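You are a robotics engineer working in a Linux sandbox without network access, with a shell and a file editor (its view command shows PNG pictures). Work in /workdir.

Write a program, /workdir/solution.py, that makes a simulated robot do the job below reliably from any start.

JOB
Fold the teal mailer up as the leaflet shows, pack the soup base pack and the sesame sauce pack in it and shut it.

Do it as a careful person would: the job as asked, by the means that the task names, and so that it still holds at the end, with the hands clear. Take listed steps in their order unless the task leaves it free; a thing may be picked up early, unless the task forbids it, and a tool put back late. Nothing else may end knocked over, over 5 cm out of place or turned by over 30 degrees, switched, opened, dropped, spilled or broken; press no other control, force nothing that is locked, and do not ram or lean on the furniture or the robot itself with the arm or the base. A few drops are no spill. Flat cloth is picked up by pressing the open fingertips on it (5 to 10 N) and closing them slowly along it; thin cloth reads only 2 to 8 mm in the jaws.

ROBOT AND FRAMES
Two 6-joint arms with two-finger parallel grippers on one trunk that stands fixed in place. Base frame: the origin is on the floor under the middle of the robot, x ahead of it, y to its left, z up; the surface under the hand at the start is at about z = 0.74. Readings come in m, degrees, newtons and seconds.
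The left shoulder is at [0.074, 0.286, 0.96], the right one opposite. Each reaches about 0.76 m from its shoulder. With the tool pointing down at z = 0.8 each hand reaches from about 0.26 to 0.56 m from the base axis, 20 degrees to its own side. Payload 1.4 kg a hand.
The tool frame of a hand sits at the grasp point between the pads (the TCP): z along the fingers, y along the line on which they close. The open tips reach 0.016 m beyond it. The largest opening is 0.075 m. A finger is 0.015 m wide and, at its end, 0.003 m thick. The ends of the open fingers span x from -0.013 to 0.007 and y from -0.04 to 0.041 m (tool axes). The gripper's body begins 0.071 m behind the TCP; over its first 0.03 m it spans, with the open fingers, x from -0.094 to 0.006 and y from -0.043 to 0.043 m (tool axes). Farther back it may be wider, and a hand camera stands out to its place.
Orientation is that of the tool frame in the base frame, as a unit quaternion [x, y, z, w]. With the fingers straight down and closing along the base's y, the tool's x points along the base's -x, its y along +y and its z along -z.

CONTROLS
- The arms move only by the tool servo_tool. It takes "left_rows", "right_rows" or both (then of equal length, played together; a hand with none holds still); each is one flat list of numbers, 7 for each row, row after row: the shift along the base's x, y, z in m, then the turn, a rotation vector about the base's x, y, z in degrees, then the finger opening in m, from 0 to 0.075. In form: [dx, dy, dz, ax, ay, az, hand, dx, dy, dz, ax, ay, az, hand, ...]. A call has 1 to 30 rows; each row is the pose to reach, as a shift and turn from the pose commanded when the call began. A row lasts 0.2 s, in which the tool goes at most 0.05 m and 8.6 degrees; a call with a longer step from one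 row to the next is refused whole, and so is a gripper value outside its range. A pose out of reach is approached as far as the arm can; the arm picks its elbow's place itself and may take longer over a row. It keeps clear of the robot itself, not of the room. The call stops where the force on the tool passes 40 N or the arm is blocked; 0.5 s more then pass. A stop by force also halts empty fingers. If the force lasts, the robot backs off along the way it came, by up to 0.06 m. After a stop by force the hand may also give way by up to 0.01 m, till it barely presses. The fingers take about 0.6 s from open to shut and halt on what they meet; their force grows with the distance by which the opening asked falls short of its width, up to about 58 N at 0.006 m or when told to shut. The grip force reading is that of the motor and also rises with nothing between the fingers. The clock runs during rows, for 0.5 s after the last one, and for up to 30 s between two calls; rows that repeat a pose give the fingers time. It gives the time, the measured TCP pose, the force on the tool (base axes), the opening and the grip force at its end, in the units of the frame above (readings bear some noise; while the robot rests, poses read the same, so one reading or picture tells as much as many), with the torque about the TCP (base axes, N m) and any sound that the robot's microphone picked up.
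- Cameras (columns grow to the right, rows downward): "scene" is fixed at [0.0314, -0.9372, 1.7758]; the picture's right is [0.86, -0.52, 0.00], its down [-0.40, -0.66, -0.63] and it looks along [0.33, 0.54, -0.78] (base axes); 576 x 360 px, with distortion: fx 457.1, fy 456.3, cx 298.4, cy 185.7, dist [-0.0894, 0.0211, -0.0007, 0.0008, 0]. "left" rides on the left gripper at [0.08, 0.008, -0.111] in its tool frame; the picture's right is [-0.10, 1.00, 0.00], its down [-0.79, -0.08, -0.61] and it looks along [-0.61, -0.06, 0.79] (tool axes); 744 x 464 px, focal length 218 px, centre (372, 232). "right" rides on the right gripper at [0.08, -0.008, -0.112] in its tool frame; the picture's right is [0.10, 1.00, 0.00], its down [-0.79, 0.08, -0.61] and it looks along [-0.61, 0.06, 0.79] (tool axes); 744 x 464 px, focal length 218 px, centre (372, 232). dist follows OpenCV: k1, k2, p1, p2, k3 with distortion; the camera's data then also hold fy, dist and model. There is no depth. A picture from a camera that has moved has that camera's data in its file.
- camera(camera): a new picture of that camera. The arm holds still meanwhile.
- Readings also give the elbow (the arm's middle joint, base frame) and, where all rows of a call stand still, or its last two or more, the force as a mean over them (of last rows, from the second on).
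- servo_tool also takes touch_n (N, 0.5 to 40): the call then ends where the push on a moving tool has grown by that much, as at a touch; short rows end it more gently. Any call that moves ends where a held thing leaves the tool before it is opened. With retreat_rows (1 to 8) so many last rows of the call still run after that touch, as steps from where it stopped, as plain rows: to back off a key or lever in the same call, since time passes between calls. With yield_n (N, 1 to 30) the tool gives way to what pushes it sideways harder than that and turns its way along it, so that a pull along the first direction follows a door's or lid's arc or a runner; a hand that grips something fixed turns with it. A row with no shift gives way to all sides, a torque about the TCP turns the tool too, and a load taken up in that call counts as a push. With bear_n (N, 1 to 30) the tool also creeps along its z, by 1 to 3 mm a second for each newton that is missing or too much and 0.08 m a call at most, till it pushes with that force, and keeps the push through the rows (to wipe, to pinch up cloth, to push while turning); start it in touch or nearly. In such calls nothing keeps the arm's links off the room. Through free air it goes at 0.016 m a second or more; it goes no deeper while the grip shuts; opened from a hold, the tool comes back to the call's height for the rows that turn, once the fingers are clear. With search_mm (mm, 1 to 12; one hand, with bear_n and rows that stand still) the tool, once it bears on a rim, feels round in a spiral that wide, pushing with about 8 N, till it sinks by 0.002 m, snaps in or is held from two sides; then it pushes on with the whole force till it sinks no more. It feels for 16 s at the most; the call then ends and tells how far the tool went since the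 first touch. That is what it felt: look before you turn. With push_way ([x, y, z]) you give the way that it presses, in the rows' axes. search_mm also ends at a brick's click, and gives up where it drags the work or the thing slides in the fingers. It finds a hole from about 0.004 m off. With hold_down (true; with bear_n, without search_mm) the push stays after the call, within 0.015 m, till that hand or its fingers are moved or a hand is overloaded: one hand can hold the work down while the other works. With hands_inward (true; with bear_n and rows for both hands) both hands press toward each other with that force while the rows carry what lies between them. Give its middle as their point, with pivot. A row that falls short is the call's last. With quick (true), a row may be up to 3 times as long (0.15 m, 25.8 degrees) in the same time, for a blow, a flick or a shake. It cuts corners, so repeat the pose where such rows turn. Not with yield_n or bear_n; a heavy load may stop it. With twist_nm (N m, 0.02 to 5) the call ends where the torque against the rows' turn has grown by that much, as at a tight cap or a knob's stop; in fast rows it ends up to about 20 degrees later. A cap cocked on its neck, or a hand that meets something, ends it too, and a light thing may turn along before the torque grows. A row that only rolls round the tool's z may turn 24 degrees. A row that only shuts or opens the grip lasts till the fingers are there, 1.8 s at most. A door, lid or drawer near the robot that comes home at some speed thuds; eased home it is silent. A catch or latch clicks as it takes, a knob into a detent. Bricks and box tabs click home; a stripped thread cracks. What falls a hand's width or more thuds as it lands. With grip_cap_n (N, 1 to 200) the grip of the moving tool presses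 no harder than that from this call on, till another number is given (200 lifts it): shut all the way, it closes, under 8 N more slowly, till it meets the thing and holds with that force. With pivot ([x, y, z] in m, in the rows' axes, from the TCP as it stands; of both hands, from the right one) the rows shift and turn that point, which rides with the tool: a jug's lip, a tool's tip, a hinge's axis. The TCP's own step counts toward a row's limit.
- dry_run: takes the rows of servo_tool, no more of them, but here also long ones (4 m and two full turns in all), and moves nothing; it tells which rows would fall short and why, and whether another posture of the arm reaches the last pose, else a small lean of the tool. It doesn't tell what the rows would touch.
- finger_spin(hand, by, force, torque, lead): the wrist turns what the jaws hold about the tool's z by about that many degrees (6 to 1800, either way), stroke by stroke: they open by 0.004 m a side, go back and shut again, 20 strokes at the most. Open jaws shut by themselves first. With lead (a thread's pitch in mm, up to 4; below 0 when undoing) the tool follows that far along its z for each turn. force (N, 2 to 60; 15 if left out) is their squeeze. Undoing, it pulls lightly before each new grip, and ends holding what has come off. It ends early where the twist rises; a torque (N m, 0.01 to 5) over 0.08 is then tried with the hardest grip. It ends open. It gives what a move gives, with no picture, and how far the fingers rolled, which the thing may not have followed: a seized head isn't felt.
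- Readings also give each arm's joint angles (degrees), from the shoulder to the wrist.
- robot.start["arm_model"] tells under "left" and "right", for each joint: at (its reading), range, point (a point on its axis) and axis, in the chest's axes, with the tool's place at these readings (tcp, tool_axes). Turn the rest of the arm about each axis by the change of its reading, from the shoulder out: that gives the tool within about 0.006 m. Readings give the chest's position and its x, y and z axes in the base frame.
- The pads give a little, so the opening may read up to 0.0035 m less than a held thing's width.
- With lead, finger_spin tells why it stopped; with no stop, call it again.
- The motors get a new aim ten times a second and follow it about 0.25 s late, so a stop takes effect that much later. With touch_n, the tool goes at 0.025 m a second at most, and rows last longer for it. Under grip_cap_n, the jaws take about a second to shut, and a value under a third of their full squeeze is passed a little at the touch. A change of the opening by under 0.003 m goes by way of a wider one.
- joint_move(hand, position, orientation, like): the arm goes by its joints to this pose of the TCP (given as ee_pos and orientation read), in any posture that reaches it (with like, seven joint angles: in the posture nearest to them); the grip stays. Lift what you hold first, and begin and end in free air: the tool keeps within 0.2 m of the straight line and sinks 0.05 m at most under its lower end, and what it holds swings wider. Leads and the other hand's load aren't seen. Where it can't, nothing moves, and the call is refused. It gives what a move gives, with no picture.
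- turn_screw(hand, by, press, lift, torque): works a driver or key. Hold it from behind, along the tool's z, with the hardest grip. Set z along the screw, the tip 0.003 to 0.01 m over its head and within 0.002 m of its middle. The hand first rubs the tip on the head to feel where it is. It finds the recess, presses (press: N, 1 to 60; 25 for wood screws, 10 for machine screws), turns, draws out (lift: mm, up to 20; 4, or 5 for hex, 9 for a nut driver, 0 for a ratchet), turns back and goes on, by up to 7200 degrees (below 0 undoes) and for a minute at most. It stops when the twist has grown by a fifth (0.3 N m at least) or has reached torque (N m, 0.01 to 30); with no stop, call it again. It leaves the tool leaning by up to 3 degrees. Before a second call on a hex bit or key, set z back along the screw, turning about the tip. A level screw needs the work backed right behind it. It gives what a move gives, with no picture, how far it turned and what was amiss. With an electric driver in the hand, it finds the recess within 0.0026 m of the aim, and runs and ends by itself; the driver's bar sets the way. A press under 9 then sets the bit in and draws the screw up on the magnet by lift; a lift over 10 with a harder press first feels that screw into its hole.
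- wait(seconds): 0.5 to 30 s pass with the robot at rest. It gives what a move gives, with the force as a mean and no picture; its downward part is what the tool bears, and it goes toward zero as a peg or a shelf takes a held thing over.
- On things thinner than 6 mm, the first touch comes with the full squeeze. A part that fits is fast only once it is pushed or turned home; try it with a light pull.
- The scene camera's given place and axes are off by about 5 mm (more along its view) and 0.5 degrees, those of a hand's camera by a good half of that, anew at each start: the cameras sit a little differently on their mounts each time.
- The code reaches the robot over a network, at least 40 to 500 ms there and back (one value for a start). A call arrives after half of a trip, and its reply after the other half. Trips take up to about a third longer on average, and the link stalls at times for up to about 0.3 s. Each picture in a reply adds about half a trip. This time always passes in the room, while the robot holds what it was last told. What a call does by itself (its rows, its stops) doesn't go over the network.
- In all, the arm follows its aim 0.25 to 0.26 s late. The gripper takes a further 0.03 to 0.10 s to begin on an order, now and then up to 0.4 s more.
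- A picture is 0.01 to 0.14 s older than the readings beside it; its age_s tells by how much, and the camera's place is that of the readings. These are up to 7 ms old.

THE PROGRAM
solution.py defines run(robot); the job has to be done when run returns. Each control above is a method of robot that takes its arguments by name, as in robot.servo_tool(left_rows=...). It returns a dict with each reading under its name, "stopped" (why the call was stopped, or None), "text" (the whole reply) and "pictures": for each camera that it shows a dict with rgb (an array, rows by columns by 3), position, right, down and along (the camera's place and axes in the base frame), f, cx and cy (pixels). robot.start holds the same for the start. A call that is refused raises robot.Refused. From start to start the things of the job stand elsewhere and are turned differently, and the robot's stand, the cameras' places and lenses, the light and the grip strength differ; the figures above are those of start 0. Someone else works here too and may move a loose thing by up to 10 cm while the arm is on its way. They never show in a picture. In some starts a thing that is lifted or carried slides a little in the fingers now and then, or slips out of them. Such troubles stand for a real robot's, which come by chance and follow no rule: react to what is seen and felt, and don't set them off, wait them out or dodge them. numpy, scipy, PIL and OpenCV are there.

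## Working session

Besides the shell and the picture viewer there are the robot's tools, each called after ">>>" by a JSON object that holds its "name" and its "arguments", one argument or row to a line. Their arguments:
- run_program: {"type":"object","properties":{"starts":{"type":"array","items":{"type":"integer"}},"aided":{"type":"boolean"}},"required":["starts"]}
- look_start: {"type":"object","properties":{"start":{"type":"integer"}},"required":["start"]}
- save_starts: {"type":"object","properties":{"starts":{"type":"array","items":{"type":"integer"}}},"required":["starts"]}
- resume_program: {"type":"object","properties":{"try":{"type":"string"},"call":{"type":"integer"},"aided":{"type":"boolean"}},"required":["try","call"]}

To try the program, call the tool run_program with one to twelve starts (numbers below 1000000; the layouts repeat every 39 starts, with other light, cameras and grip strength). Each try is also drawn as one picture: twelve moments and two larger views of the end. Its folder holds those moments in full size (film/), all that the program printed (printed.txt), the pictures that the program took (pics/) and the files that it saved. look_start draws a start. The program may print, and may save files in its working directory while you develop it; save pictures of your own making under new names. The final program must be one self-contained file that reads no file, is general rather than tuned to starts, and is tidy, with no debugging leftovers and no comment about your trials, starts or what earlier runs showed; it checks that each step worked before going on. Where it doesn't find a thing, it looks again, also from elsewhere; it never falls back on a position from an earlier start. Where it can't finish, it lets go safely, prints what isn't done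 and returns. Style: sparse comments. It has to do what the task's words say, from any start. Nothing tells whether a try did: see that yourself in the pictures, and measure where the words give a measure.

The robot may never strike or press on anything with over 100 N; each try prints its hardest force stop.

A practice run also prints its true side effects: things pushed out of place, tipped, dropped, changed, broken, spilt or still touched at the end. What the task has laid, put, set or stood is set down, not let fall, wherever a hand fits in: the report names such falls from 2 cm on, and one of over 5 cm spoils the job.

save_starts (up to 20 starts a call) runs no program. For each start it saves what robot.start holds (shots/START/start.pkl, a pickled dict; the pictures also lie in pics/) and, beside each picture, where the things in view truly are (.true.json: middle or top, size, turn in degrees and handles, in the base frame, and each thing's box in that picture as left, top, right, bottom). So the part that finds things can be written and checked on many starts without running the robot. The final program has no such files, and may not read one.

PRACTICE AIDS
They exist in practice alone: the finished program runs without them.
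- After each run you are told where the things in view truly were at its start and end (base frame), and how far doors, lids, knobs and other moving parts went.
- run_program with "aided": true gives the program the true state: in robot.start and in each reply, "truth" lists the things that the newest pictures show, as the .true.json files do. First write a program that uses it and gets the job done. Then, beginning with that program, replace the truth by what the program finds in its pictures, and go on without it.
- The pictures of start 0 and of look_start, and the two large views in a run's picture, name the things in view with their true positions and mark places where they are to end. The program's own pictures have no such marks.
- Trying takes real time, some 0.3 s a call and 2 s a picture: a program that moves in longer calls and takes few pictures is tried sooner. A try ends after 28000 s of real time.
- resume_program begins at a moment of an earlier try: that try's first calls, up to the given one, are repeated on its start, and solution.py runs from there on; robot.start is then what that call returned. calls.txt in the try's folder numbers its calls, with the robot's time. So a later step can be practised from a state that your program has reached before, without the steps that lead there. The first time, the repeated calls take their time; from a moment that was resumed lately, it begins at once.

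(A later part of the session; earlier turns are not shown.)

```bash
cd /workdir && cat src/h_folds.py; cat dev.py mk.py src0.py ed.py tools.py
```

```text
def edgewise(s, tilt, pitch=0.0):
    """Box frame: the jaws close along y, and the hand leans out toward its camera on side s."""
    return rot("x", pitch) @ rot("y", s * tilt) @ facing((0, 0, -1), (s, 0, 0))


def across(s, tilt, pitch=0.0):
    """Box frame: the jaws close along x, the camera is in front, and the hand leans out to side s."""
    return rot("x", pitch) @ rot("y", s * tilt) @ facing((0, 0, -1), (0, -1, 0))


def on_front(x, fold, height, outside=0.0, tipped=0.0):
    """A point of the front wall, with the floor tipped up about its back crease."""
    return vec(x, WALL_Y, CARD / 2) + rot("x", -tipped) @ (rot("x", -fold) @ (0, -height, -outside) - (0, 2 * WALL_Y, 0))


class Folder(Eyes):
    """The folds. Side s is +1 for the box's right side and the right hand, -1 for the left ones."""

    def at(self, tip, R, opening=0.0, finger=0, force=NO_FORCE, torque=NO_FORCE):
        """A pose given in the box frame, by the middle of the fingertips or the tip of one finger (+1 or -1)."""
        B, origin = self.mailer.frame()
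        offset = TIP + (0, finger * (opening / 2 + 1.5), 0)
        return Pose(origin + B @ (tip - R @ offset), B @ R, opening, B @ force, B @ torque)

    def front_pad_at(self, point, R, opening, force=NO_FORCE, depth=0.0):
        finger = -np.sign(R[1, 1])
        return self.at(point + R @ (0, 1.5 * finger, depth), R, opening, finger, force)

    def pin(self, hand, x, y, R, force, opening=0.0):
        self.go(hand, self.at((x, y, 30), R, opening))
        self.go(hand, self.at((x, y, 8), R, opening),
                self.eased(hand, self.at((x, y, 5), R, opening, force=(0, 0, -force))), step=12)

    def pinch(self, hand):
        self.grip(hand, 0, rest=4)
        if not 0.8 < self.opening(hand) < 7:
            raise Failed("the card is not between the fingers")

    def on_wall(self, s, x, tilt, fold, height=28.0, opening=0.0, down=0.0):
        return self.at(on_front(s * x, fold, height), edgewise(s, tilt, 90 - fold), opening, force=(0, 0, -down))

    def take_front(self, s, x, tilt):
        """Pinches the front wall. Returns the hand's pose as a function of the wall's fold."""
        hand, pose, fold = HAND[s], partial(self.on_wall, s, x, tilt), np.clip(self.mailer["front"] + 2, 60, 85)
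        self.go(hand, pose(80, 130, 40), pose(fold, 80, 40))
        self.go(hand, pose(fold, 28, 28), step=12)
        self.settle(hand)
        self.pinch(hand)
        return pose

    def leave_front(self, s, pose, fold):
        self.go(HAND[s], pose(fold), pose(fold, opening=28), rest=2)
        self.go(HAND[s], pose(fold, 105, 28))

    def slide_to(self, place, yaw):
        self.mailer = self.mailer.but(dict(x=place.real, y=place.imag, yaw=yaw))

    def recentre(self, place, yaw):
        s = 1 if self.mailer["y"] < 0 else -1
        pose = self.take_front(s, 20, 10)
        self.slide_to(place, yaw)
        self.go(HAND[s], pose(83), step=15, spin=4)
        self.leave_front(s, pose, 83)

    def raise_front(self):
        """With the back wall pinned, pries the front edge up, pinches it and lays the floor down under it."""
        x, wall, holding = -45, -FRONT_EDGE - WALL_Y, edgewise(1, 15, -14)

        def pry(tipped, push=6.0, lift=1.6, reach=wall, above=0.0, down=0.0):
            R = rot("z", np.interp(tipped, (9, 12), (5, -4))) @ edgewise(
                -1, np.interp(tipped, (3, 9, 25, 44), (-6, 22, 22, 10)), 5 + 0.3 * tipped)
            force = rot("x", -tipped) @ (0, push, min(tipped / 8, lift) - down)
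            return self.front_pad_at(on_front(x, 0, reach, 0.5, tipped) + (0, 0, above) + 5 * R[:, 0], R, 66, force)

        def under(tipped, reach=wall, force=NO_FORCE):
            R = edgewise(-1, 0, np.interp(tipped, (12, 30), (22, 30)))
            return self.front_pad_at(on_front(x, 0, reach, 1.5, tipped), R, 60, rot("x", -tipped) @ force, 28)

        def held(tipped, slope, down=0.0):
            return self.front_pad_at(on_front(x, slope - tipped, wall, 0, tipped), edgewise(-1, 0, 90 - slope), 0,
                                     rot("x", -tipped) @ (0, 0, -down), 28)

        self.move({"left": [pry(0, 0, reach=72, above=50)], "right": [self.at((x + 10, 98, 80), holding)]})
        self.pin("right", x + 10, 98, holding, 18)
        if self.mailer["back"] < 12:
            self.go("left", pry(0, 0, reach=70, above=40), pry(0, 0, reach=63, above=6), step=15)
            self.settle("left")
            self.go("left", pry(0, 0, reach=62, down=1.5), pry(0, 2, down=2), pry(0, down=2.5), step=3, rest=1)
            self.go("left", *map(pry, (3, 5, 7, 9, 12, 16, 20, 26, 32, 38, 44)))
            self.go("left", pry(32), pry(24, 4, 0.8), pry(18, 3, 0.3), pry(16, 0, 0), pry(16, 0, 0, 72), step=20)
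        self.go("left", under(13, 72), under(13, 60), under(13, force=(0, 3, 0)), step=15)
        self.go("left", *(under(tipped, force=(0, np.interp(tipped, (17, 55), (2.5, 0.3)), 1.3))
                          for tipped in (18, 24, 32, 40, 50, 60)), step=12)
        self.go("left", held(65, 65, -1.3), step=12)
        self.pinch("left")
        self.rise("right", 30)
        self.go("right", self.at((40, 130, 60), holding), self.at((200, 150, 110), holding))
        self.park("right")
        self.go("left", held(50, 68), held(34, 74, 2), held(17, 84, 3), held(0, 95, 3), held(0, 110, 3), step=10)
        self.wait(20)
        self.go("left", held(0, 80), held(0, 65))
        self.grip("left", 40)
        self.go("left", self.on_wall(-1, -x, 0, 65, 85, 40))
        self.mailer = self.mailer.but(dict(front=63, back=30))

    def crease_front(self):
        """Bends the front wall far over, so that it stays up."""
        self.park("left")
        pose = self.take_front(1, 20, 0)
        self.go("right", *(pose(fold, down=2.5) for fold in (80, 100, 120, 142)), step=10, spin=5)
        self.wait(25)
        self.go("right", pose(120, down=1.5), pose(100, down=0.5))
        self.leave_front(1, pose, 85)
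        self.mailer = self.mailer.but(dict(front=80))

    def raise_back(self):
        """With the left side flap pinned, swings the back wall and the lid far over with a finger."""
        holding, pushing = rot("z", 45) @ edgewise(-1, 42), rot("z", 45) @ edgewise(1, 50)
        start = max(self.mailer["back"], 22)

        def behind(fold, off=6.0, push=0.0, out=0.0):
            tip = spot("back", (45, 232, -off), {"back": fold}) + (out, out, 0)
            return self.at(tip, pushing, force=push * rot("x", fold)[:, 2])

        self.go("left", self.at((-188, 8, 80), holding, 36))
        self.pin("left", -188, 8, holding, 16, 36)
        self.go("right", behind(max(start, 55), 28, out=70), behind(start, 28, out=50), behind(start, 28))
        self.go("right", *(behind(fold, push=1.1) for fold in np.linspace(start + 2, 148, 12)), step=20)
        self.wait(25)
        self.go("right", *(behind(fold, push=(fold - 80) / 55) for fold in (130, 115, 100, 85)),
                behind(78, 20), behind(78, 20, out=70))
        self.rise("left", 60)
        self.mailer = self.mailer.but(dict(back=77))

    def fold_ears(self, s):
        """Starts each ear of one side with a fingertip, then squeezes both far in between the jaws."""
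        hand, holder, holding, R, hinge_y = HAND[s], HAND[-s], edgewise(-s, 20), edgewise(s, 42), 54.5

        def rear(fold, push=1.8, z=13.0, out=0.0):
            tip = s * (EAR_X + 35 * cos(fold) + 3 * sin(fold) + out), hinge_y + 9 * cos(fold) - 35 * sin(fold), z
            return self.at(tip, across(s, 56), force=(-s * push * sin(fold), -push * cos(fold), 0))

        def near(fold, push=1.8, z=17.0, out=0.0):
            tip = s * (EAR_X + 46.6 * cos(fold) - 8 + out), 46.6 * sin(fold) - hinge_y - 3, z
            return self.at(tip, R, np.interp(fold, (0, 65), (46, 20)), -np.sign(R[1, 1]),
                           (-s * push * sin(fold), push * cos(fold), 0))

        def both(fold, push=0.0):
            opening = min(WIDE, 2 * (hinge_y - 32 * sin(fold)) - 3 + 6 * cos(fold))
            return self.at((s * (EAR_X + 32 * cos(fold) + 5), 0, 17), R, opening, force=(-s * push, 0, 0))

        self.move({holder: [self.at((-s * 90, -8, 110), holding, 36)], hand: [rear(-25, 0, 100, 75)]})
        self.go(holder, self.at((-s * 45, -10, 70), holding, 36))
        self.pin(holder, -s * 45, -10, holding, 18, 36)
        self.go(hand, rear(-25, 0, 70, 45), rear(-25, 0, out=35), rear(-25, 0), step=15)
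        self.go(hand, rear(0, 0), *map(rear, (15, 30, 45, 60, 75)), step=8)
        self.go(hand, rear(55, 1), rear(40, 0), rear(40, 0, 20, 50), near(-15, 0, 37, 50), near(-15, 0, out=30),
                near(-15, 0), step=15)
        self.go(hand, near(0, 0), *map(near, (15, 30, 45, 60, 66)), step=8)
        self.go(hand, near(50, 1), near(30, 0), near(20, 0), near(20, 0, out=30), self.at((s * 150, 0, 17), R, WIDE),
                step=15)
        self.go(hand, both(20), both(40, 2), both(60, 3), both(80, 3.5), both(100, 3.5), both(120, 3), both(135, 3),
                both(144, 3), step=6)
        self.wait(10)
        self.go(hand, both(120, 1.5), both(90), self.at((s * 150, 0, 17), R, 45), self.at((s * 150, 0, 90), R, 45),
                step=15)
        self.rise(holder, 100)
        self.mailer = self.mailer.but({"front ear" + MARK[s]: 85, "back ear" + MARK[s]: 85})

    def roll_side(self, s):
        """Lifts the side flap to upright, rolls it over the ears and presses its tab home."""
        hand, holder, y = HAND[s], HAND[-s], -31

        def held(fold, height=28.0, opening=0.0, tipped=0.0, down=0.0):
            if self.mailer["outer" + MARK[-s]] > 80:
                tip, R = vec(-s * 85, -26, height), across(-s, 0, 20)
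            else:
                tip, R = on_front(-35 * s, fold, height), edgewise(-s, 28, 90 - fold)
            tipping, pivot = rot("y", -s * tipped), vec(-s * OUTER_X, 0, 0)
            return self.at(pivot + tipping @ (tip - pivot), tipping @ R, opening, force=(0, 0, -down))

        def prop(fold, x=55.0, off=7.0):
            return self.at(spot("back", (-s * x, 232, -off), {"back": fold}), facing((s, 0.3, -0.35), (0, -1, 0)))

        def finger(x, z, tilt, opening=0.0, force=(0, 0), pitch=12.0):
            R = across(s, tilt, pitch)
            return self.at((s * x, y, z), R, opening, -s * np.sign(R[0, 1]), (s * force[0], 0, force[1]))

        def lead(wall, rolled, push):
            R, t = folded({"outer+": wall, "top+": rolled / 2, "inner+": rolled / 2})["inner+"]
            (x, _, z), force = R @ (np.interp(wall, (30, 90), (190, 197)), 0, -2) + t, push * R[:, 2]
            return finger(x, z, np.interp(rolled, (20, 90, 130, 160), (45, 15, 5, 1)),
                          np.interp(rolled, (12, 60, 90, 115, 130, 145, 160), (0, 72, 68, 56, 46, 36, 25)),
                          (min(force[0], 0), force[2] if rolled < 90 else np.interp(rolled, (90, 130), (-3, -4.5))),
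                          np.interp(wall, (30, 90), (12, 20)))

        self.move({holder: [held(80, 130, 40), held(80, 80, 40)], hand: [finger(245, 60, 45)]})
        self.go(holder, held(80, 28, 30), step=12)
        self.settle(holder)
        self.grip(holder, 0, rest=4)
        self.move({holder: [held(88, tipped=7, down=1)], hand: [finger(235, 8, 45)]}, step=15)
        self.go(hand, finger(192, 8, 45), step=15)
        self.move({holder: [held(90), held(90, down=12)], hand: [lead(20, 8, 1.2)]}, step=10)
        self.go(hand, *(lead(wall, 12, 1.5) for wall in range(30, 91, 10)), step=12)
        self.go(hand, *(lead(90, rolled, 3.2) for rolled in (25, 40, 55, 70, 80)), step=6)
        self.go(holder, held(93), held(93, opening=30), rest=2)
        self.go(holder, held(93, 110, 30), prop(115, 160), prop(100, 200), prop(55, 160, 15), prop(55, off=15))
        self.go(holder, prop(70), prop(80), prop(90), step=15)
        self.go(hand, *(lead(90, rolled, 3) for rolled in (90, 100, 115, 130, 145, 160)), step=6)
        home = self.seat_tab(s, y)
        self.grip(hand, 36 if home else 70, grip_cap_n=200)
        self.rise(hand, 75)
        self.move({holder: [prop(75), prop(75, 170), prop(90, 220)],
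                   hand: [self.at((s * 170, y, 130), across(s, 20, 20), WIDE)]})
        if not home:
            raise Failed("the tab did not click")
        self.mailer = self.mailer.but({name + MARK[s]: fold for name, fold in ROLLED.items()})
        self.locked.add(s)

    def seat_tab(self, s, y):
        hand = HAND[s]

        def clamp(tilt, down=0.0, twist=0.0):
            return self.at((s * 85, y, 18), across(s, tilt, 20), force=(0, 0, -down), torque=(0, -s * twist, 0))

        self.heard = ""
        self.go(hand, clamp(1, 2), rest=4, step=3)
        for tilt in (5, 0, 6):
            if self.opening(hand) > 11:
                self.go(hand, clamp(tilt), rest=2, spin=2)
        if not 7 < self.opening(hand) < 11:
            return False
        self.go(hand, clamp(0, 8), grip_cap_n=20)
        for tilt, twist in ((-3, 0.6), (-6, 0.9), (-9, 1.0), (-12, 1.2), (-15, 1.3), (-18, 1.4)):
            if "click" not in self.heard:
                self.go(hand, clamp(tilt, 10, twist), spin=2)
        self.go(hand, clamp(0))
        return "click" in self.heard

    def hold_box(self, s):
        pose = self.take_front(s, 35, 28)
        self.go(HAND[s], pose(84), pose(84, down=12))
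        return pose

    def bend_tuck(self, s=1):
        """Takes the tuck flap loosely between the jaws, from the side, and rolls it over."""
        hand, holding = HAND[s], self.hold_box(-s)

        def fork(fold, opening, out=0.0, twist=0.0, lead=0.0):
            dip, tip = np.interp(fold, (10, 50), (27, 12)), (s * (50 + out), 245 + out / 4, 1.5)
            R = facing((-s * cos(dip), out / 700, -sin(dip)), rot("x", fold + lead)[:, 2])
            return self.at(spot("tuck", tip, dict(back=88, lid=2, tuck=fold)), R, opening, 0, (0, 8 * twist, 0),
                           (twist, 0, 0))

        self.go(hand, fork(45, 40, 110), fork(0, 40, 70))
        self.go(hand, fork(0, 40), step=15)
        self.settle(hand)
        self.grip(hand, 3, rest=4)
        self.go(hand, *(fork(fold, np.interp(fold, (0, 60), (3, 7)), 0, 0.2, min(10, fold / 6))
                        for fold in range(15, 121, 15)), spin=5)
        self.wait(6)
        self.go(hand, fork(100, 11, twist=0.1), fork(72, 16), fork(72, 24), rest=2)
        self.go(hand, fork(72, 24, 70), fork(72, 24, 130))
        self.leave_front(-s, holding, 84)
        self.mailer = self.mailer.but(dict(tuck=73))

    def bend_wing(self, s):
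        """Turns the wing forward in a pinch, then squeezes it toward the lid."""
        hand, holding = HAND[s], self.hold_box(-s)
        sideways = rot("z", s * 4) @ facing((-s * cos(20), 0, -sin(20)), (0, 0, 1))

        def turned(fold, opening=0.0, out=0.0, twist=0.0):
            R = rot("z", -s * fold) @ edgewise(s, 60)
            tip = spot("wing+", (103, 166, 1.5), {"back": 88, "wing+": fold}) * (s, 1, 1)
            return self.at(tip - out * R[:, 2], R, opening, torque=(0, 0, -s * twist))

        def squeezed(fold, push=0.0, out=0.0):
            x, y, z = spot("wing+", (112, 165, -np.interp(fold, (0, 90), (5, 1))), {"back": 90, "wing+": fold})
            return self.at((s * (x + out), y, z), sideways, 52 - y + 0.3 * max(0, 115 - fold),
                           -np.sign(sideways[1, 1]), (-s * push * sin(fold), 0, 0))

        self.go(hand, turned(0, 40, 90))
        self.go(hand, turned(0, 40), step=15)
        self.pinch(hand)
        self.go(hand, *(turned(fold, twist=0.13) for fold in (20, 40, 60, 76)), spin=5)
        self.wait(5)
        self.go(hand, turned(60, twist=0.06), turned(40), turned(40, 24), rest=2)
        self.go(hand, turned(40, 24, 60), turned(10, 24, 100), self.at((s * 180, 20, 150), across(s, 60), 40),
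                squeezed(20, out=50))
        self.go(hand, squeezed(20), step=15)
        self.go(hand, *(squeezed(fold, np.interp(fold, (38, 80), (0, 3.7)))
                        for fold in (35, 50, 65, 80, 90, 105, 120, 135, 155)), step=6)
        self.wait(10)
        self.go(hand, squeezed(130, 1.5), squeezed(100), self.at((s * 85, 26, 118), sideways, 70), step=8, rest=2)
        self.go(hand, self.at((s * 150, 26, 118), sideways, 70))
        self.leave_front(-s, holding, 84)
        self.mailer = self.mailer.but({"wing" + MARK[s]: 91})

    def shut_lid(self, s=1):
        """Forks the corner of lid and tuck flap, which bends the flap in, swings both down and presses them home."""
        hand = HAND[s]

        def fork(fold, inset, opening, pitch, moment=0.0, inward=0.0, above=0.0):
            (lid, t), R = folded(dict(back=91, lid=fold))["lid"], edgewise(s, 22, pitch)
            return self.at(lid @ (s * 3, TUCK_Y - inset, -2) + t + (0, 0, above), R, opening, np.sign(R[1, 1]),
                           1000 * moment / (TUCK_Y - LID_Y - inset) * lid[:, 2] - inward * lid[:, 1])

        def swing(fold):
            return fork(fold, np.interp(fold, (0, 30), (13, 19)), 30,
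                        fold - np.interp(fold, (0, 30, 60, 76), (9, 20, 22, 27)),
                        np.interp(fold, (0, 14, 60), (0, 0.19, 0.17)), np.interp(fold, (25, 55), (3.3, 1.3)))

        self.go(hand, self.at((s * 120, 20, 220), edgewise(s, 25), 40), fork(-6, 14, 40, 3, above=60))
        self.go(hand, fork(-6, 14, 40, -3, above=32), step=15)
        self.settle(hand)
        self.go(hand, fork(-6, 13, 40, -9, inward=3.3), step=5)
        self.go(hand, *map(swing, (0, 7, 14, 22, 30, 38, 46, 52, 58)), step=8)
        self.go(hand, *map(swing, (64, 70, 76)), step=4)
        self.go(hand, fork(77, 19, 33, 35, 0.17), fork(80, 19, 33, 10, 0.17), fork(82, 19, 33, -3, 0.17), spin=4)
        self.go(hand, *(self.eased(hand, fork(91, 19, 33, -3, moment)) for moment in (0.25, 0.6, 1.0)), step=5)
        self.wait(10)
        self.go(hand, fork(90, 19, 33, -3), fork(85, 19, 33, -3, above=90), step=10)
        self.mailer = self.mailer.but(dict(back=90, lid=90, tuck=89))


import base64, pickle, traceback, zlib, time as _time
np.set_printoptions(suppress=True, precision=1, linewidth=200)
LOG, CALLS, SNAPS = [], [], []
def say(*a, **k): print(*a, **k, file=open('log.txt', 'a'))
class Spy:
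    def __init__(s, robot): s.r = robot; s.start = robot.start; s.Refused = robot.Refused; s.last = robot.start; s.n = 0
    def __getattr__(s, name):
        def call(**kw):
            r = getattr(s.r, name)(**kw); s.n += 1
            if name == 'camera': LOG.append(['', kw['camera'], r, {k: v for k, v in s.last.items() if k != 'pictures'}, s.n])
            elif name != 'dry_run':
                s.last = r
                extra = [l for l in r['text'].split('\n') if not l.startswith(('time', 'left_', 'right_', 'chest', 'stops so far', 'left joints', 'right joints'))]
                if extra: say('  !!', s.n, extra)
            return r
        return call
def run(robot):
    robot = Spy(robot)
    try:
        b = Eyes(robot)
        b.mailer, q = find_blank(b.survey()); say(b.mailer, q)
        say(b.calibrate(12)); say(b.mailer, *[a.errors for a in b.arms.values()], sep='\n')
        b.survey()
    except Exception: say('EXC', traceback.format_exc())
    finally: pickle.dump(LOG, open('log.pkl', 'wb')); pickle.dump(dict(errors={h: a.errors for h, a in b.arms.items()}, mailer=dict(b.mailer)), open('cal.pkl', 'wb'))
import sys,glob
src=''.join(open(f).read() for f in sorted(glob.glob('src/*.py'))+['dev.py'])
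open('solution.py','w').write(src+"\nSTATE = {}\n")
import fake; fake.check(int(sys.argv[1]))
import glob,pickle,time,sys
from tools import save,grid,lab,start,truth
for _f in sorted(glob.glob('/workdir/src/*.py')): exec(compile(open(_f).read(),_f,'exec'))
np.set_printoptions(suppress=True,precision=2,linewidth=200)
def qs(r,h): return np.delete(np.array(r[h+'_joint angles'],float),2)
def camR(c):
    U,_,V=np.linalg.svd(np.array([c['right'],c['down'],c['along']]).T); return U@V
def mkview(A,h,r,last):
    c=r['pictures'][h]
    pose=(c['position']*1000-TABLE,camR(c)) if h=='scene' else A[h].camera(qs(last,h))
    v=View(c,pose,[P for k in A for P in A[k].parts(qs(last,k),1000*last[k+'_opening'])]); v.rgb=c['rgb']; return v
NAMES={'front wall':'front','back wall':'back','lid':'lid','tuck flap':'tuck'}
for w,m in (('right','+'),('left','-')): NAMES.update({f'{w} front ear':'front ear'+m,f'{w} back ear':'back ear'+m,f'{w} lid wing':'wing'+m,f'{w} outer wall':'outer'+m,f'{w} wall top':'top'+m,f'{w} inner wall':'inner'+m})
def true_mailer(T,old={}):
    m=Mailer(old)
    for t in T or []:
        if t['name']=='teal mailer': m.update(x=t['centre'][0]*1000,y=t['centre'][1]*1000,yaw=t['yaw'])
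        elif t['name'][12:] in NAMES and 'now' in t: m[NAMES[t['name'][12:]]]=t['now']
    return m
def draw(T,v,m,crop=True,k=2):
    im=cv2.resize(np.clip(v.rgb*(0.5+0.8*v.free[...,None]),0,255).astype(np.uint8),None,fx=k,fy=k)
    i,uv,n,L=T.edges(v,m)
    for p,c in zip(uv,T.crease[i]): cv2.circle(im,tuple(((p+.5)*k*16-8).astype(int).tolist()),16,(255,255,0) if c else (255,0,0),-1,cv2.LINE_AA,4)
    if crop and len(uv):
        a=np.maximum((uv.min(0)-20)*k,0).astype(int); b=((uv.max(0)+20)*k).astype(int); im=im[a[1]:b[1],a[0]:b[0]]
        f=min(1.3,520/im.shape[1],420/im.shape[0]); im=cv2.resize(im,None,fx=f,fy=f,interpolation=cv2.INTER_AREA)
    return im[::-1,::-1]
def sub(f,*pairs):
    s=open(f).read()
    for a,b in zip(pairs[::2],pairs[1::2]):
        assert s.count(a)==1,(s.count(a),a); s=s.replace(a,b)
    open(f,'w').write(s)
def cut(f,a,b,new):
    s=open(f).read(); i=s.index(a); j=s.index(b,i+1) if b else len(s); open(f,'w').write(s[:i]+new+s[j:])
import pickle, json, numpy as np, cv2
def start(s): return pickle.load(open(f'/workdir/shots/{s}/start.pkl','rb'))
def truth(s):
    T={}
    for c in ['scene','left','right']:
        for t in json.load(open(f'/workdir/shots/{s}/pics/000_{c}.true.json'))['things']: T[t['name']]=t
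    return T
def save(n,im): cv2.imwrite('/workdir/v/'+n+'.png', im[...,::-1] if im.ndim==3 else im)
def load(p): return cv2.imread(p)[...,::-1].copy()
def grid(ims,n):
    h=max(i.shape[0] for i in ims); w=max(i.shape[1] for i in ims)
    rows=(len(ims)+n-1)//n
    G=np.zeros((rows*h,n*w,3),np.uint8)
    for k,i in enumerate(ims):
        if i.ndim==2: i=np.dstack([i]*3)
        G[k//n*h:k//n*h+i.shape[0],k%n*w:k%n*w+i.shape[1]]=i
    return G
def lab(im,t):
    im=np.ascontiguousarray(im); cv2.putText(im,str(t),(4,16),0,0.55,(255,255,0),1,cv2.LINE_AA); return im
def rays(c, uv):
    uv=np.asarray(uv,float).reshape(-1,1,2)
    K=np.array([[c['f'],0,c['cx']],[0,c.get('fy',c['f']),c['cy']],[0,0,1]])
    n=cv2.undistortPoints(uv,K,np.array(c.get('dist',np.zeros(5)),float)).reshape(-1,2)
    return n[:,:1]*np.array(c['right'])+n[:,1:]*np.array(c['down'])+np.array(c['along'])
def hit(c,uv,z):
    d=rays(c,uv); return np.array(c['position'])+d*((z-c['position'][2])/d[:,2:])
def tri(obs):
    A=0;b=0
    for c,uv in obs:
        d=rays(c,uv)[0]; d/=np.linalg.norm(d); M=np.eye(3)-np.outer(d,d); A=A+M; b=b+M@c['position']
    return np.linalg.solve(A,b)
def proj(c,P):
    Q=(np.asarray(P)-c['position'])@np.array([c['right'],c['down'],c['along']]).T
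    x,y=Q[...,0]/Q[...,2],Q[...,1]/Q[...,2]
    if 'dist' in c:
        k1,k2,p1,p2,k3=c['dist']; r=x*x+y*y; g=1+k1*r+k2*r*r+k3*r**3
        x,y=x*g+2*p1*x*y+p2*(r+2*x*x),y*g+p1*(r+2*y*y)+2*p2*x*y
    return np.stack([x*c['f']+c['cx'],y*c.get('fy',c['f'])+c['cy']],-1)
```

```bash
cd /workdir && ls old2 && cat old2/dev.py && grep -n "def " old2/prim.py && cat fake.py scan.py show.py ll
```

```text
dev.py
e4.py
e5.py
e6.py
e7.py
e8.py
e9.py
fake.py
m1.py
m2.py
m3.py
m4.py
mk.py
prim.py
rd.py
solution.py
src


import base64, pickle, traceback, zlib
np.set_printoptions(suppress=True, precision=1, linewidth=200)
LOG, CALLS = [], []
def say(*a, **k): print(*a, **k, file=open('log.txt', 'a'))
def brief(r):
    out = []
    for t in r.get('truth') or []:
        n = ''.join(w[0] for w in t['name'].split()[2:])
        if 'now' in t and abs(t['now']) > 1.6: out.append(f"{n}={t['now']:.0f}")
        if t['name'] == 'teal mailer': out.append(f" box={[int(round(1000*x)) for x in t['centre']]},{t['yaw']:.0f},{t['tilt']}".replace(', ', ','))
    return ' '.join(sorted(out))
class Spy:
    def __init__(s, robot): s.r = robot; s.start = robot.start; s.Refused = robot.Refused; s.last = robot.start; s.n = STATE.get('n', 0)
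    def __getattr__(s, name):
        def call(**kw):
            r = getattr(s.r, name)(**kw); s.n += 1
            if name == 'camera': LOG.append(['', kw['camera'], r, s.last, s.n])
            elif name != 'dry_run':
                s.last = r
                extra = [l for l in r['text'].split('\n') if not l.startswith(('time', 'left_', 'right_', 'chest', 'stops so far', 'left joints', 'right joints'))]
                if extra: say('  !!', s.n, extra)
            return r
        return call
class Dev(Hands):
    def send(s, batch, options):
        if type(s.robot.r).__name__ == 'Fake': audit(s, batch)
        ok = Hands.send(s, batch, options)
        CALLS.append((s.robot.n, dict(s.sent), {k: tuple(v) for k, v in s.goal.items()}, {k: v for k, v in s.reply.items() if k not in ('text', 'pictures')}, (*s.C[:2], heading(s.B[:, 0])), dict(s.trim)))
        if not ok and not options and 'held thing' not in s.reply['text']: raise Failed('stopped')
        return ok
    def tell(s, tag, *names):
        out = []
        for h in names:
            P = s.pose(h); out.append(f"{h[0]}: tip {s.local(P.p + P.R @ TIP)} miss {s.B.T @ s.miss(h)} F {s.B.T @ np.array(s.reply[h + '_wrist_force'])} o {P.opening:.0f}")
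        say(s.robot.n, tag, *out, '|', brief(s.reply))
    def snap(s, c, tag=''):
        r = s.robot.camera(camera=c); s.reply = {**s.reply, 'truth': r.get('truth')}; LOG[-1][0] = tag; say('##', len(LOG) - 1, 'call', s.robot.n, tag, brief(r))
    def place(s, box): s.C = vec(*box[:2], 0); s.B = rot('z', box[2])
    def retruth(s):
        if not s.reply.get('truth') or type(s.robot.r).__name__ == 'Fake': return
        T = {t['name']: t for t in s.reply['truth']}; m = T['teal mailer']; A = [(0, 0)]; Bb = [m['centre'][:2]]
        for n, xy in (('back wall', (0, 51.5)), ('front wall', (0, -51.5)), ('left outer wall', (-88.5, 0)), ('right outer wall', (88.5, 0))):
            if 'teal mailer ' + n in T: A.append(xy); Bb.append(T['teal mailer ' + n]['pivot'][:2])
        a = np.array(A) @ [1, 1j]; c = np.array(Bb) @ [1000, 1000j]
        z = ((c - c.mean()) * np.conj(a - a.mean())).sum() + 3300 * np.exp(1j * np.radians(m['yaw'])); z /= abs(z); o = c.mean() - z * a.mean()
        s.place((o.real, o.imag, np.degrees(np.angle(z)))); say('box', s.C[:2], round(np.degrees(np.angle(z)), 1))
        CALLS.append((s.robot.n, dict(s.sent), {k: tuple(v) for k, v in s.goal.items()}, {k: v for k, v in s.reply.items() if k not in ('text', 'pictures')}, (*s.C[:2], heading(s.B[:, 0])), dict(s.trim)))
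    def local(s, p): return s.B.T @ (p - s.C)
    def at(s, tip, R, o=0.0, f=0, force=NO_FORCE, torque=NO_FORCE):
        R = s.B @ R
        return Pose(s.C + s.B @ vec(*tip) - R @ (TIP + vec(0, f * (o / 2 + 1.5), 0)), R, o, s.B @ vec(*force), s.B @ vec(*torque))
def facing(along, camera):
    z = unit(along); y = unit(np.cross(z, camera)); return np.array([np.cross(y, z), y, z]).T
def run(robot):
    robot = Spy(robot)
    try:
        if 'left_ee_pos' not in robot.start: robot.start = robot.wait(seconds=0.5)
        b = Dev(robot)
        for h in SIDE: b.arms[h].errors, b.arms[h].mount = STATE[h]; b.forget(h, min(WIDE, b.opening(h)))
        b.place(STATE['box'])
        if 'sent' in STATE: b.sent = STATE['sent']; b.trim = STATE['trim']; b.goal = {k: Pose(*v) for k, v in STATE['goal'].items()}
        main(b)
    except Exception: say('EXC', *[l.strip()[:170] for l in traceback.format_exc().split('\n')[4:] if l.strip(' ~^')][-7:] if type(robot.r).__name__ == 'Fake' or 'stopped' not in traceback.format_exc() else ['stopped'], sep='\n')
    finally: pickle.dump(LOG, open('log.pkl', 'wb')); pickle.dump(CALLS, open('calls.pkl', 'wb'))
def cloud(P, side):
    F = []
    for u in np.arange(0, 76, 5.0):
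        w = np.interp(u, (0, 13, 26, 39, 50, 57, 64), (11, 21.5, 34, 48, 62, 77, 100)); t = np.interp(u, (0, 26, 45, 66), (3, 6.5, 15, 22))
        F += [(x, s * (P.opening / 2 + y), 16 - u) for x in np.linspace(7, 7 - w, 2 + int(w / 15)) for y in (0, t) for s in (1, -1)]
    Bd = [(x, y, z) for x in np.linspace(6, -94, 6) for y in np.linspace(-45, 45, 5) for z in (-60, -85)]
    Bd += [(-44 + 32 * cos(a), 32 * sin(a), z) for a in range(0, 360, 45) for z in range(-100, -201, -20)]
    Cm = [(88 + x, 8 * side + y, -122 + z) for x in (-22, 22) for y in (-22, 22) for z in (-22, 22)] + [(x, 0, -120) for x in (0, 20, 40, 60)]
    return [P.p + np.array(X, float) @ P.R.T for X in (F, Bd, Cm)]
def audit(s, batch):
    from scipy.spatial.distance import cdist
    A = s.__dict__.setdefault('A', {})
    def low(k, v): A[k] = min(A.get(k, 999), v)
    for i in range(len(next(iter(batch.values())))):
        C = {}; K = {}
        for h in SIDE:
            P = batch[h][i][2] if h in batch else s.goal[h]; C[h] = cloud(P, SIDE[h])
            K[h] = [balls(s.arms[h], q, P.opening) for q in (s.arms[h].aim(P), s.arms[h].solve(P.p, P.R))]
            if h in batch:
                q = s.arms[h].solve(*batch[h][i][:2]); low(h[0] + 'off', -np.linalg.norm(batch[h][i][0] - s.arms[h].chain(s.arms[h].joints(P))[0])); low(h[0] + 'slack', s.arms[h].slack(q)); low(h[0] + 'body', C[h][1][:, 2].min()); low(h[0] + 'cam', C[h][2][:, 2].min())
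                
                for X, r in K[h]: low(h[0] + 'x', (X[:, 0] - r)[X[:, 2] - r < 135].min(initial=999))
                X, r = K[h][1]; low(h[0] + 'body', (X[:, 2] - r)[r > 0].min())
                for k, v in panel_gap((X - s.C) @ s.B, getattr(s, 'folds', {}), getattr(s, 'watch', ()), r).items():
                    if v < 15: low(h[0] + ':' + k, v)
        for n, (X, rx), (Y, ry) in zip(('gapc', 'gap'), K['left'], K['right']): 
            D = cdist(X, Y) - rx[:, None] - ry; i_, j_ = np.unravel_index(D.argmin(), D.shape)
            if D.min() < A.get(n, 999): s.__dict__.setdefault('Apair', {})[n] = (s.local(X[i_]).round(), rx[i_], s.local(Y[j_]).round(), ry[j_])
            low(n, D.min())
def balls(arm, q, o):
    p, R, P, _, Fr = arm.chain(q); X = np.concatenate(cloud(Pose(p, R, o), arm.side)); seg = lambda a, b: np.linspace(a, b, 10)
    Wr = P[3] + vec((67, 0, -83), (62, 0, -50), (0, 0, -6), (0, 0, -74)) @ Fr[3].T
    return np.r_[X, Wr, seg(P[2] + Fr[2] @ (-60, 0, 40), P[3]), seg(P[1], P[2])], np.r_[np.zeros(len(X)), 28, 28, 50, 42, [35] * 20]
def mark(s, tag):
    if s.__dict__.get('A', {}).get('gapc', 99) < 15: say('~   pair', *s.Apair['gapc'])
    if 'A' in s.__dict__: say('~', tag, *[f'{k}={v:.0f}' for k, v in sorted(s.__dict__.pop('A', {}).items())])
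Dev.mark = mark
def panel_gap(X, angles, names, r=0):
    F = folded(angles); out = {}
    for n in names:
        R, t = F[n]; Q = (X - t) @ R; poly = PANELS[n].outline.astype(np.float32)
        a = poly; e = np.roll(a, -1, 0) - a; d = Q[:, None, :2] - a
        u = np.clip((d * e).sum(2) / (e * e).sum(1), 0, 1); edge = np.linalg.norm(d - u[..., None] * e, axis=2).min(1)
        edge[(e[:, 0] * d[..., 1] - e[:, 1] * d[..., 0] > 0).all(1)] = 0
        out[n] = (np.hypot(edge, Q[:, 2] - 1.5) - r).min() - 1.5
    return out
2:def capped(b, h, P):
5:def pin(b, h, xy, R, f=(0, 0, -8), o=0):
8:def unpin(b, h, up=30):
10:def pry(b, h, edge, out, length, upto, R, o=60, push=9):
19:def slack(b, h, path): return min(b.arms[h].slack(b.arms[h].aim(P)) for P in path)
20:def choose(b, h, build, options, need=4):
24:def sideways(s, tilt, ahead):
26:def edgewise(s, tilt, pitch=0, yaw=0):
29:def fake(b): return type(b.robot.r).__name__ == 'Fake'
30:def park(b, h, z=190):
32:def upright(h, z):
35:def tip_at(z, height, R, o=0, force=NO_FORCE): return Pose(vec(z.real, z.imag, height) - R @ TIP, R, o, vec(*force))
36:def shove(b, z, e, move):
44:def packs(b):
47:def rect(z, yaw): return z + spin(yaw) * np.array([45 + 26j, -45 + 26j, -45 - 26j, 45 - 26j])
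48:def carry(b, h, a, c):
49:    def R(z, yaw):
55:def ang(b, n):
58:def face(b, p, R, o, force=NO_FORCE, deep=0):
61:def W(X, a, w, r, off=0): return vec(X, WALL_Y, 1.5) + rot('x', -a) @ (vec(0, -103, 0) + rot('x', -w) @ vec(0, -r, -off))
62:def w1(b):
67:    def arc(a, P=6, F=1.6, r=58.2, dz=0, dn=0):
86:def w2(b, w0=60, goal=(370, -40, -95)):
96:def w3(b):
100:    def G(a, x=48, off=7, F=0):
108:def shift(b, goal):
112:def ears(b, s):
117:    def rear(e, F=1.8, z=13, dx=0):
122:    def one(e, F=1.8, z=Z, dx=0):
136:def across(s, tilt, pitch): return rot('x', pitch) @ rot('y', s * tilt) @ facing((0, 0, -1), (0, -1, 0))
137:def nudge(b, s):
142:def side(b, s, first=True):
145:    def G(w, r=28, o=0, up=0, F=NO_FORCE):
148:    def A(x, z, tilt, o=0, F=(0, 0), pitch=20, M=0):
153:    def P(t, p, F):
179:def pack_in(b, a, level):
187:def overhand(s, dip): return facing((-s * cos(dip), 0, -sin(dip)), (0, 0, 1))
188:def hold_front(b, s, on=True):
192:def tuck(b, s=1):
194:    def T(t, o=None, out=0, M=0, lag=0):
203:def wing(b, s):
205:    def T(e, o=0, out=0, M=0):
211:    def T(e, F=0, dx=0, o=None):
219:def shut(b, s=1):
221:    def T(l, a, o, pitch, M=0, Fr=0, up=0):
import pickle,os,glob,numpy as np,runpy
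from scipy.spatial.transform import Rotation as Ro
def check(s,first=None):
    os.makedirs('/tmp/fk',exist_ok=True); os.chdir('/tmp/fk')
    if os.path.exists('log.txt'): os.remove('log.txt')
    G=runpy.run_path('/workdir/solution.py')
    S=pickle.load(open(f'/workdir/shots/{s}/start.pkl','rb'))
    class Fake:
        fake=True
        class Refused(Exception): pass
        def __init__(f):
            f.start=dict(S); f.start.update(first or {}); f.start['text']=''; f.start['stopped']=None; f.r=dict(f.start); f.cmd={}
            for h in ('left','right'):
                f.cmd[h]=G['STATE']['sent'][h] if 'sent' in G['STATE'] else (1000*np.array(f.r[h+'_ee_pos'])-G['TABLE'],Ro.from_quat(f.r[h+'_orientation']).as_matrix())
        def servo_tool(f,**k):
            f.r=dict(f.r)
            for h in ('left','right'):
                if h+'_rows' not in k: continue
                w=np.array(k[h+'_rows']).reshape(-1,7); p,R=f.cmd[h]
                Rs=Ro.from_rotvec(np.r_[[[0,0,0]],w[:,3:6]],degrees=True)
                assert np.degrees((Rs[1:]*Rs[:-1].inv()).magnitude()).max()<8.6 and np.linalg.norm(np.diff(np.r_[[[0,0,0]],w[:,:3]],axis=0),axis=1).max()<0.05,'step too long'
                p,R=p+1000*w[-1,:3],Rs[-1].as_matrix()@R; f.cmd[h]=p,R
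                f.r.update({h+'_ee_pos':(p+G['TABLE'])/1000,h+'_orientation':Ro.from_matrix(R).as_quat(),h+'_opening':w[-1,6],h+'_joint angles':np.insert(G['Arm'](h).solve(p,R),2,0)})
            return f.r
        def wait(f,**k): return f.r
        def camera(f,camera): return {'pictures':{camera:S['pictures'][camera]},'truth':f.r.get('truth')}
    G['run'](Fake())
    t=open('log.txt').read() if os.path.exists('log.txt') else ''
    os.chdir('/workdir')
    print(''.join(l+'\n' for l in t.split('\n') if l.startswith('~')),end='')
    print(t[t.index('EXC'):] if 'EXC' in t else 'fake ok')
from src0 import *
src=open('old2/dev.py').read(); exec(src[src.index('def cloud'):src.index('def audit')]+src[src.index('def balls'):src.index('def mark')]+src[src.index('def panel_gap'):])
from scipy.spatial.distance import cdist
class Dry(Folder):
    def __init__(s,m):
        s.arms={h:Arm(h) for h in SIDE}; s.mailer=m; s.locked=set(); s.heard='click'; s.goal={}; s.low={}; s.K={}; s.track=[]; s.park(*SIDE); s.low={}
    def move(s,paths,**k):
        def low(k,v):
            if v<s.low.get(k,(999,))[0]:
                f=sys._getframe(2)
                while f.f_code.co_name in ('go','move','grip'): f=f.f_back
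                s.low[k]=(v,f.f_lineno,i,q.round())
        for i in range(max(map(len,paths.values()))):
            for h,p in paths.items():
                P=s.goal[h]=p[min(i,len(p)-1)]; a=s.arms[h]; q=a.aim(P); low('slack',a.slack(q))
                X,r=s.K[h]=balls(a,q,P.opening); low('x',(X[:,0]-r)[X[:,2]-r<135].min(initial=999))
                X,r=balls(a,a.solve(P.p,P.R),P.opening); low('x',(X[:,0]-r)[X[:,2]-r<135].min(initial=999)); low('far',-(X[:,0]+r-0.48*X[:,2]).max()); s.track.append((h,P,X,r))
            if len(s.K)==2: (X,r),(Y,t)=s.K.values(); low('gap',(cdist(X,Y)-r[:,None]-t).min())
    def settle(s,h): pass
    def wait(s,t): pass
    def opening(s,h): return 8 if sys._getframe(1).f_code.co_name=='seat_tab' else 2
def both(f):
    def g(b): f(b,1); b.mailer['outer+']=90; f(b,-1)
    return g
def side(b,s):
    try: b.park(*SIDE); b.roll_side(s)
    except Failed: pass
STEPS=dict(front=lambda b:(b.mailer.update(back=0),b.raise_front()),crease=lambda b:b.crease_front(),back=lambda b:b.raise_back(),turn=lambda b:b.recentre(380-38j,-95),ears=both(lambda b,s:(b.park(*SIDE),b.fold_ears(s))),side=both(side),tuck=lambda b:b.bend_tuck(),wing=both(lambda b,s:(b.park(*SIDE),b.bend_wing(s))),shut=lambda b:b.shut_lid())
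def dry(n,x,y,yaw):
    b=Dry(Mailer(x=x,y=y,yaw=yaw,back=25,front=63 if n=='crease' else 80)); STEPS[n](b); return b
if __name__=='__main__':
  for n,yaws in (('front',(-140,-132,-124)),('crease',(-145,-135,-120)),('back',(-145,-135,-125)),('turn',(-145,-135,-125)))+tuple((n,(-102,-95,-88)) for n in ('ears','side','tuck','wing','shut')):
    if len(sys.argv)>1 and n not in sys.argv: continue
    b=dry(n,370,-40,yaws[1]); print(n,yaws,{k:(round(v[0]),v[1]) for k,v in b.low.items()},b.low['slack'][2:])
    for x in (310,340,370,400,430): print(x,' | '.join(' '.join(f"{(l:=dry(n,x,y,yaw).low)['slack'][0]:3.0f}{'x' if l['x'][0]<178 else ' '}{'g' if l['gap'][0]<15 else ' '}" for y in (10,-20,-50,-80)) for yaw in yaws))
import sys,glob
from tools import *
d=sorted(glob.glob('runs/*'))[-1] if len(sys.argv)<2 or sys.argv[1]=='-' else glob.glob(f'runs/{int(sys.argv[1]):03d}_*')[0]
L=pickle.load(open(d+'/log.pkl','rb'))
idx=[int(a) for a in sys.argv[2:]] or range(len(L))
ims=[]
for i in [i for i in idx if i<len(L)] or [len(L)-1]:
    t,c,r=L[i][:3]; im=r['pictures'][c]['rgb']
    if c!='scene': im=im[::-1,::-1][104:,84:660]
    ims.append(lab(im,f'{i} {c} {t}'))
save('a',grid(ims,3 if len(ims)>4 else 2))
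#!/bin/sh
cd /workdir; cat $(ls -d runs/* | tail -1)/log.txt | sed -E 's/ +/ /g; s/\[ /[/g; s/ (liw|riw)=(9[5-9]|10[01])//g; s/ (low|row)=(89|90)//g; s/ (lwt|rwt)=(7[89]|8[0-5])//g; s/ (lbe|lfe|rbe|rfe)=(8[3-9]|90)//g'; [ $# -gt 0 ] && python3 show.py - "$@"; true
```

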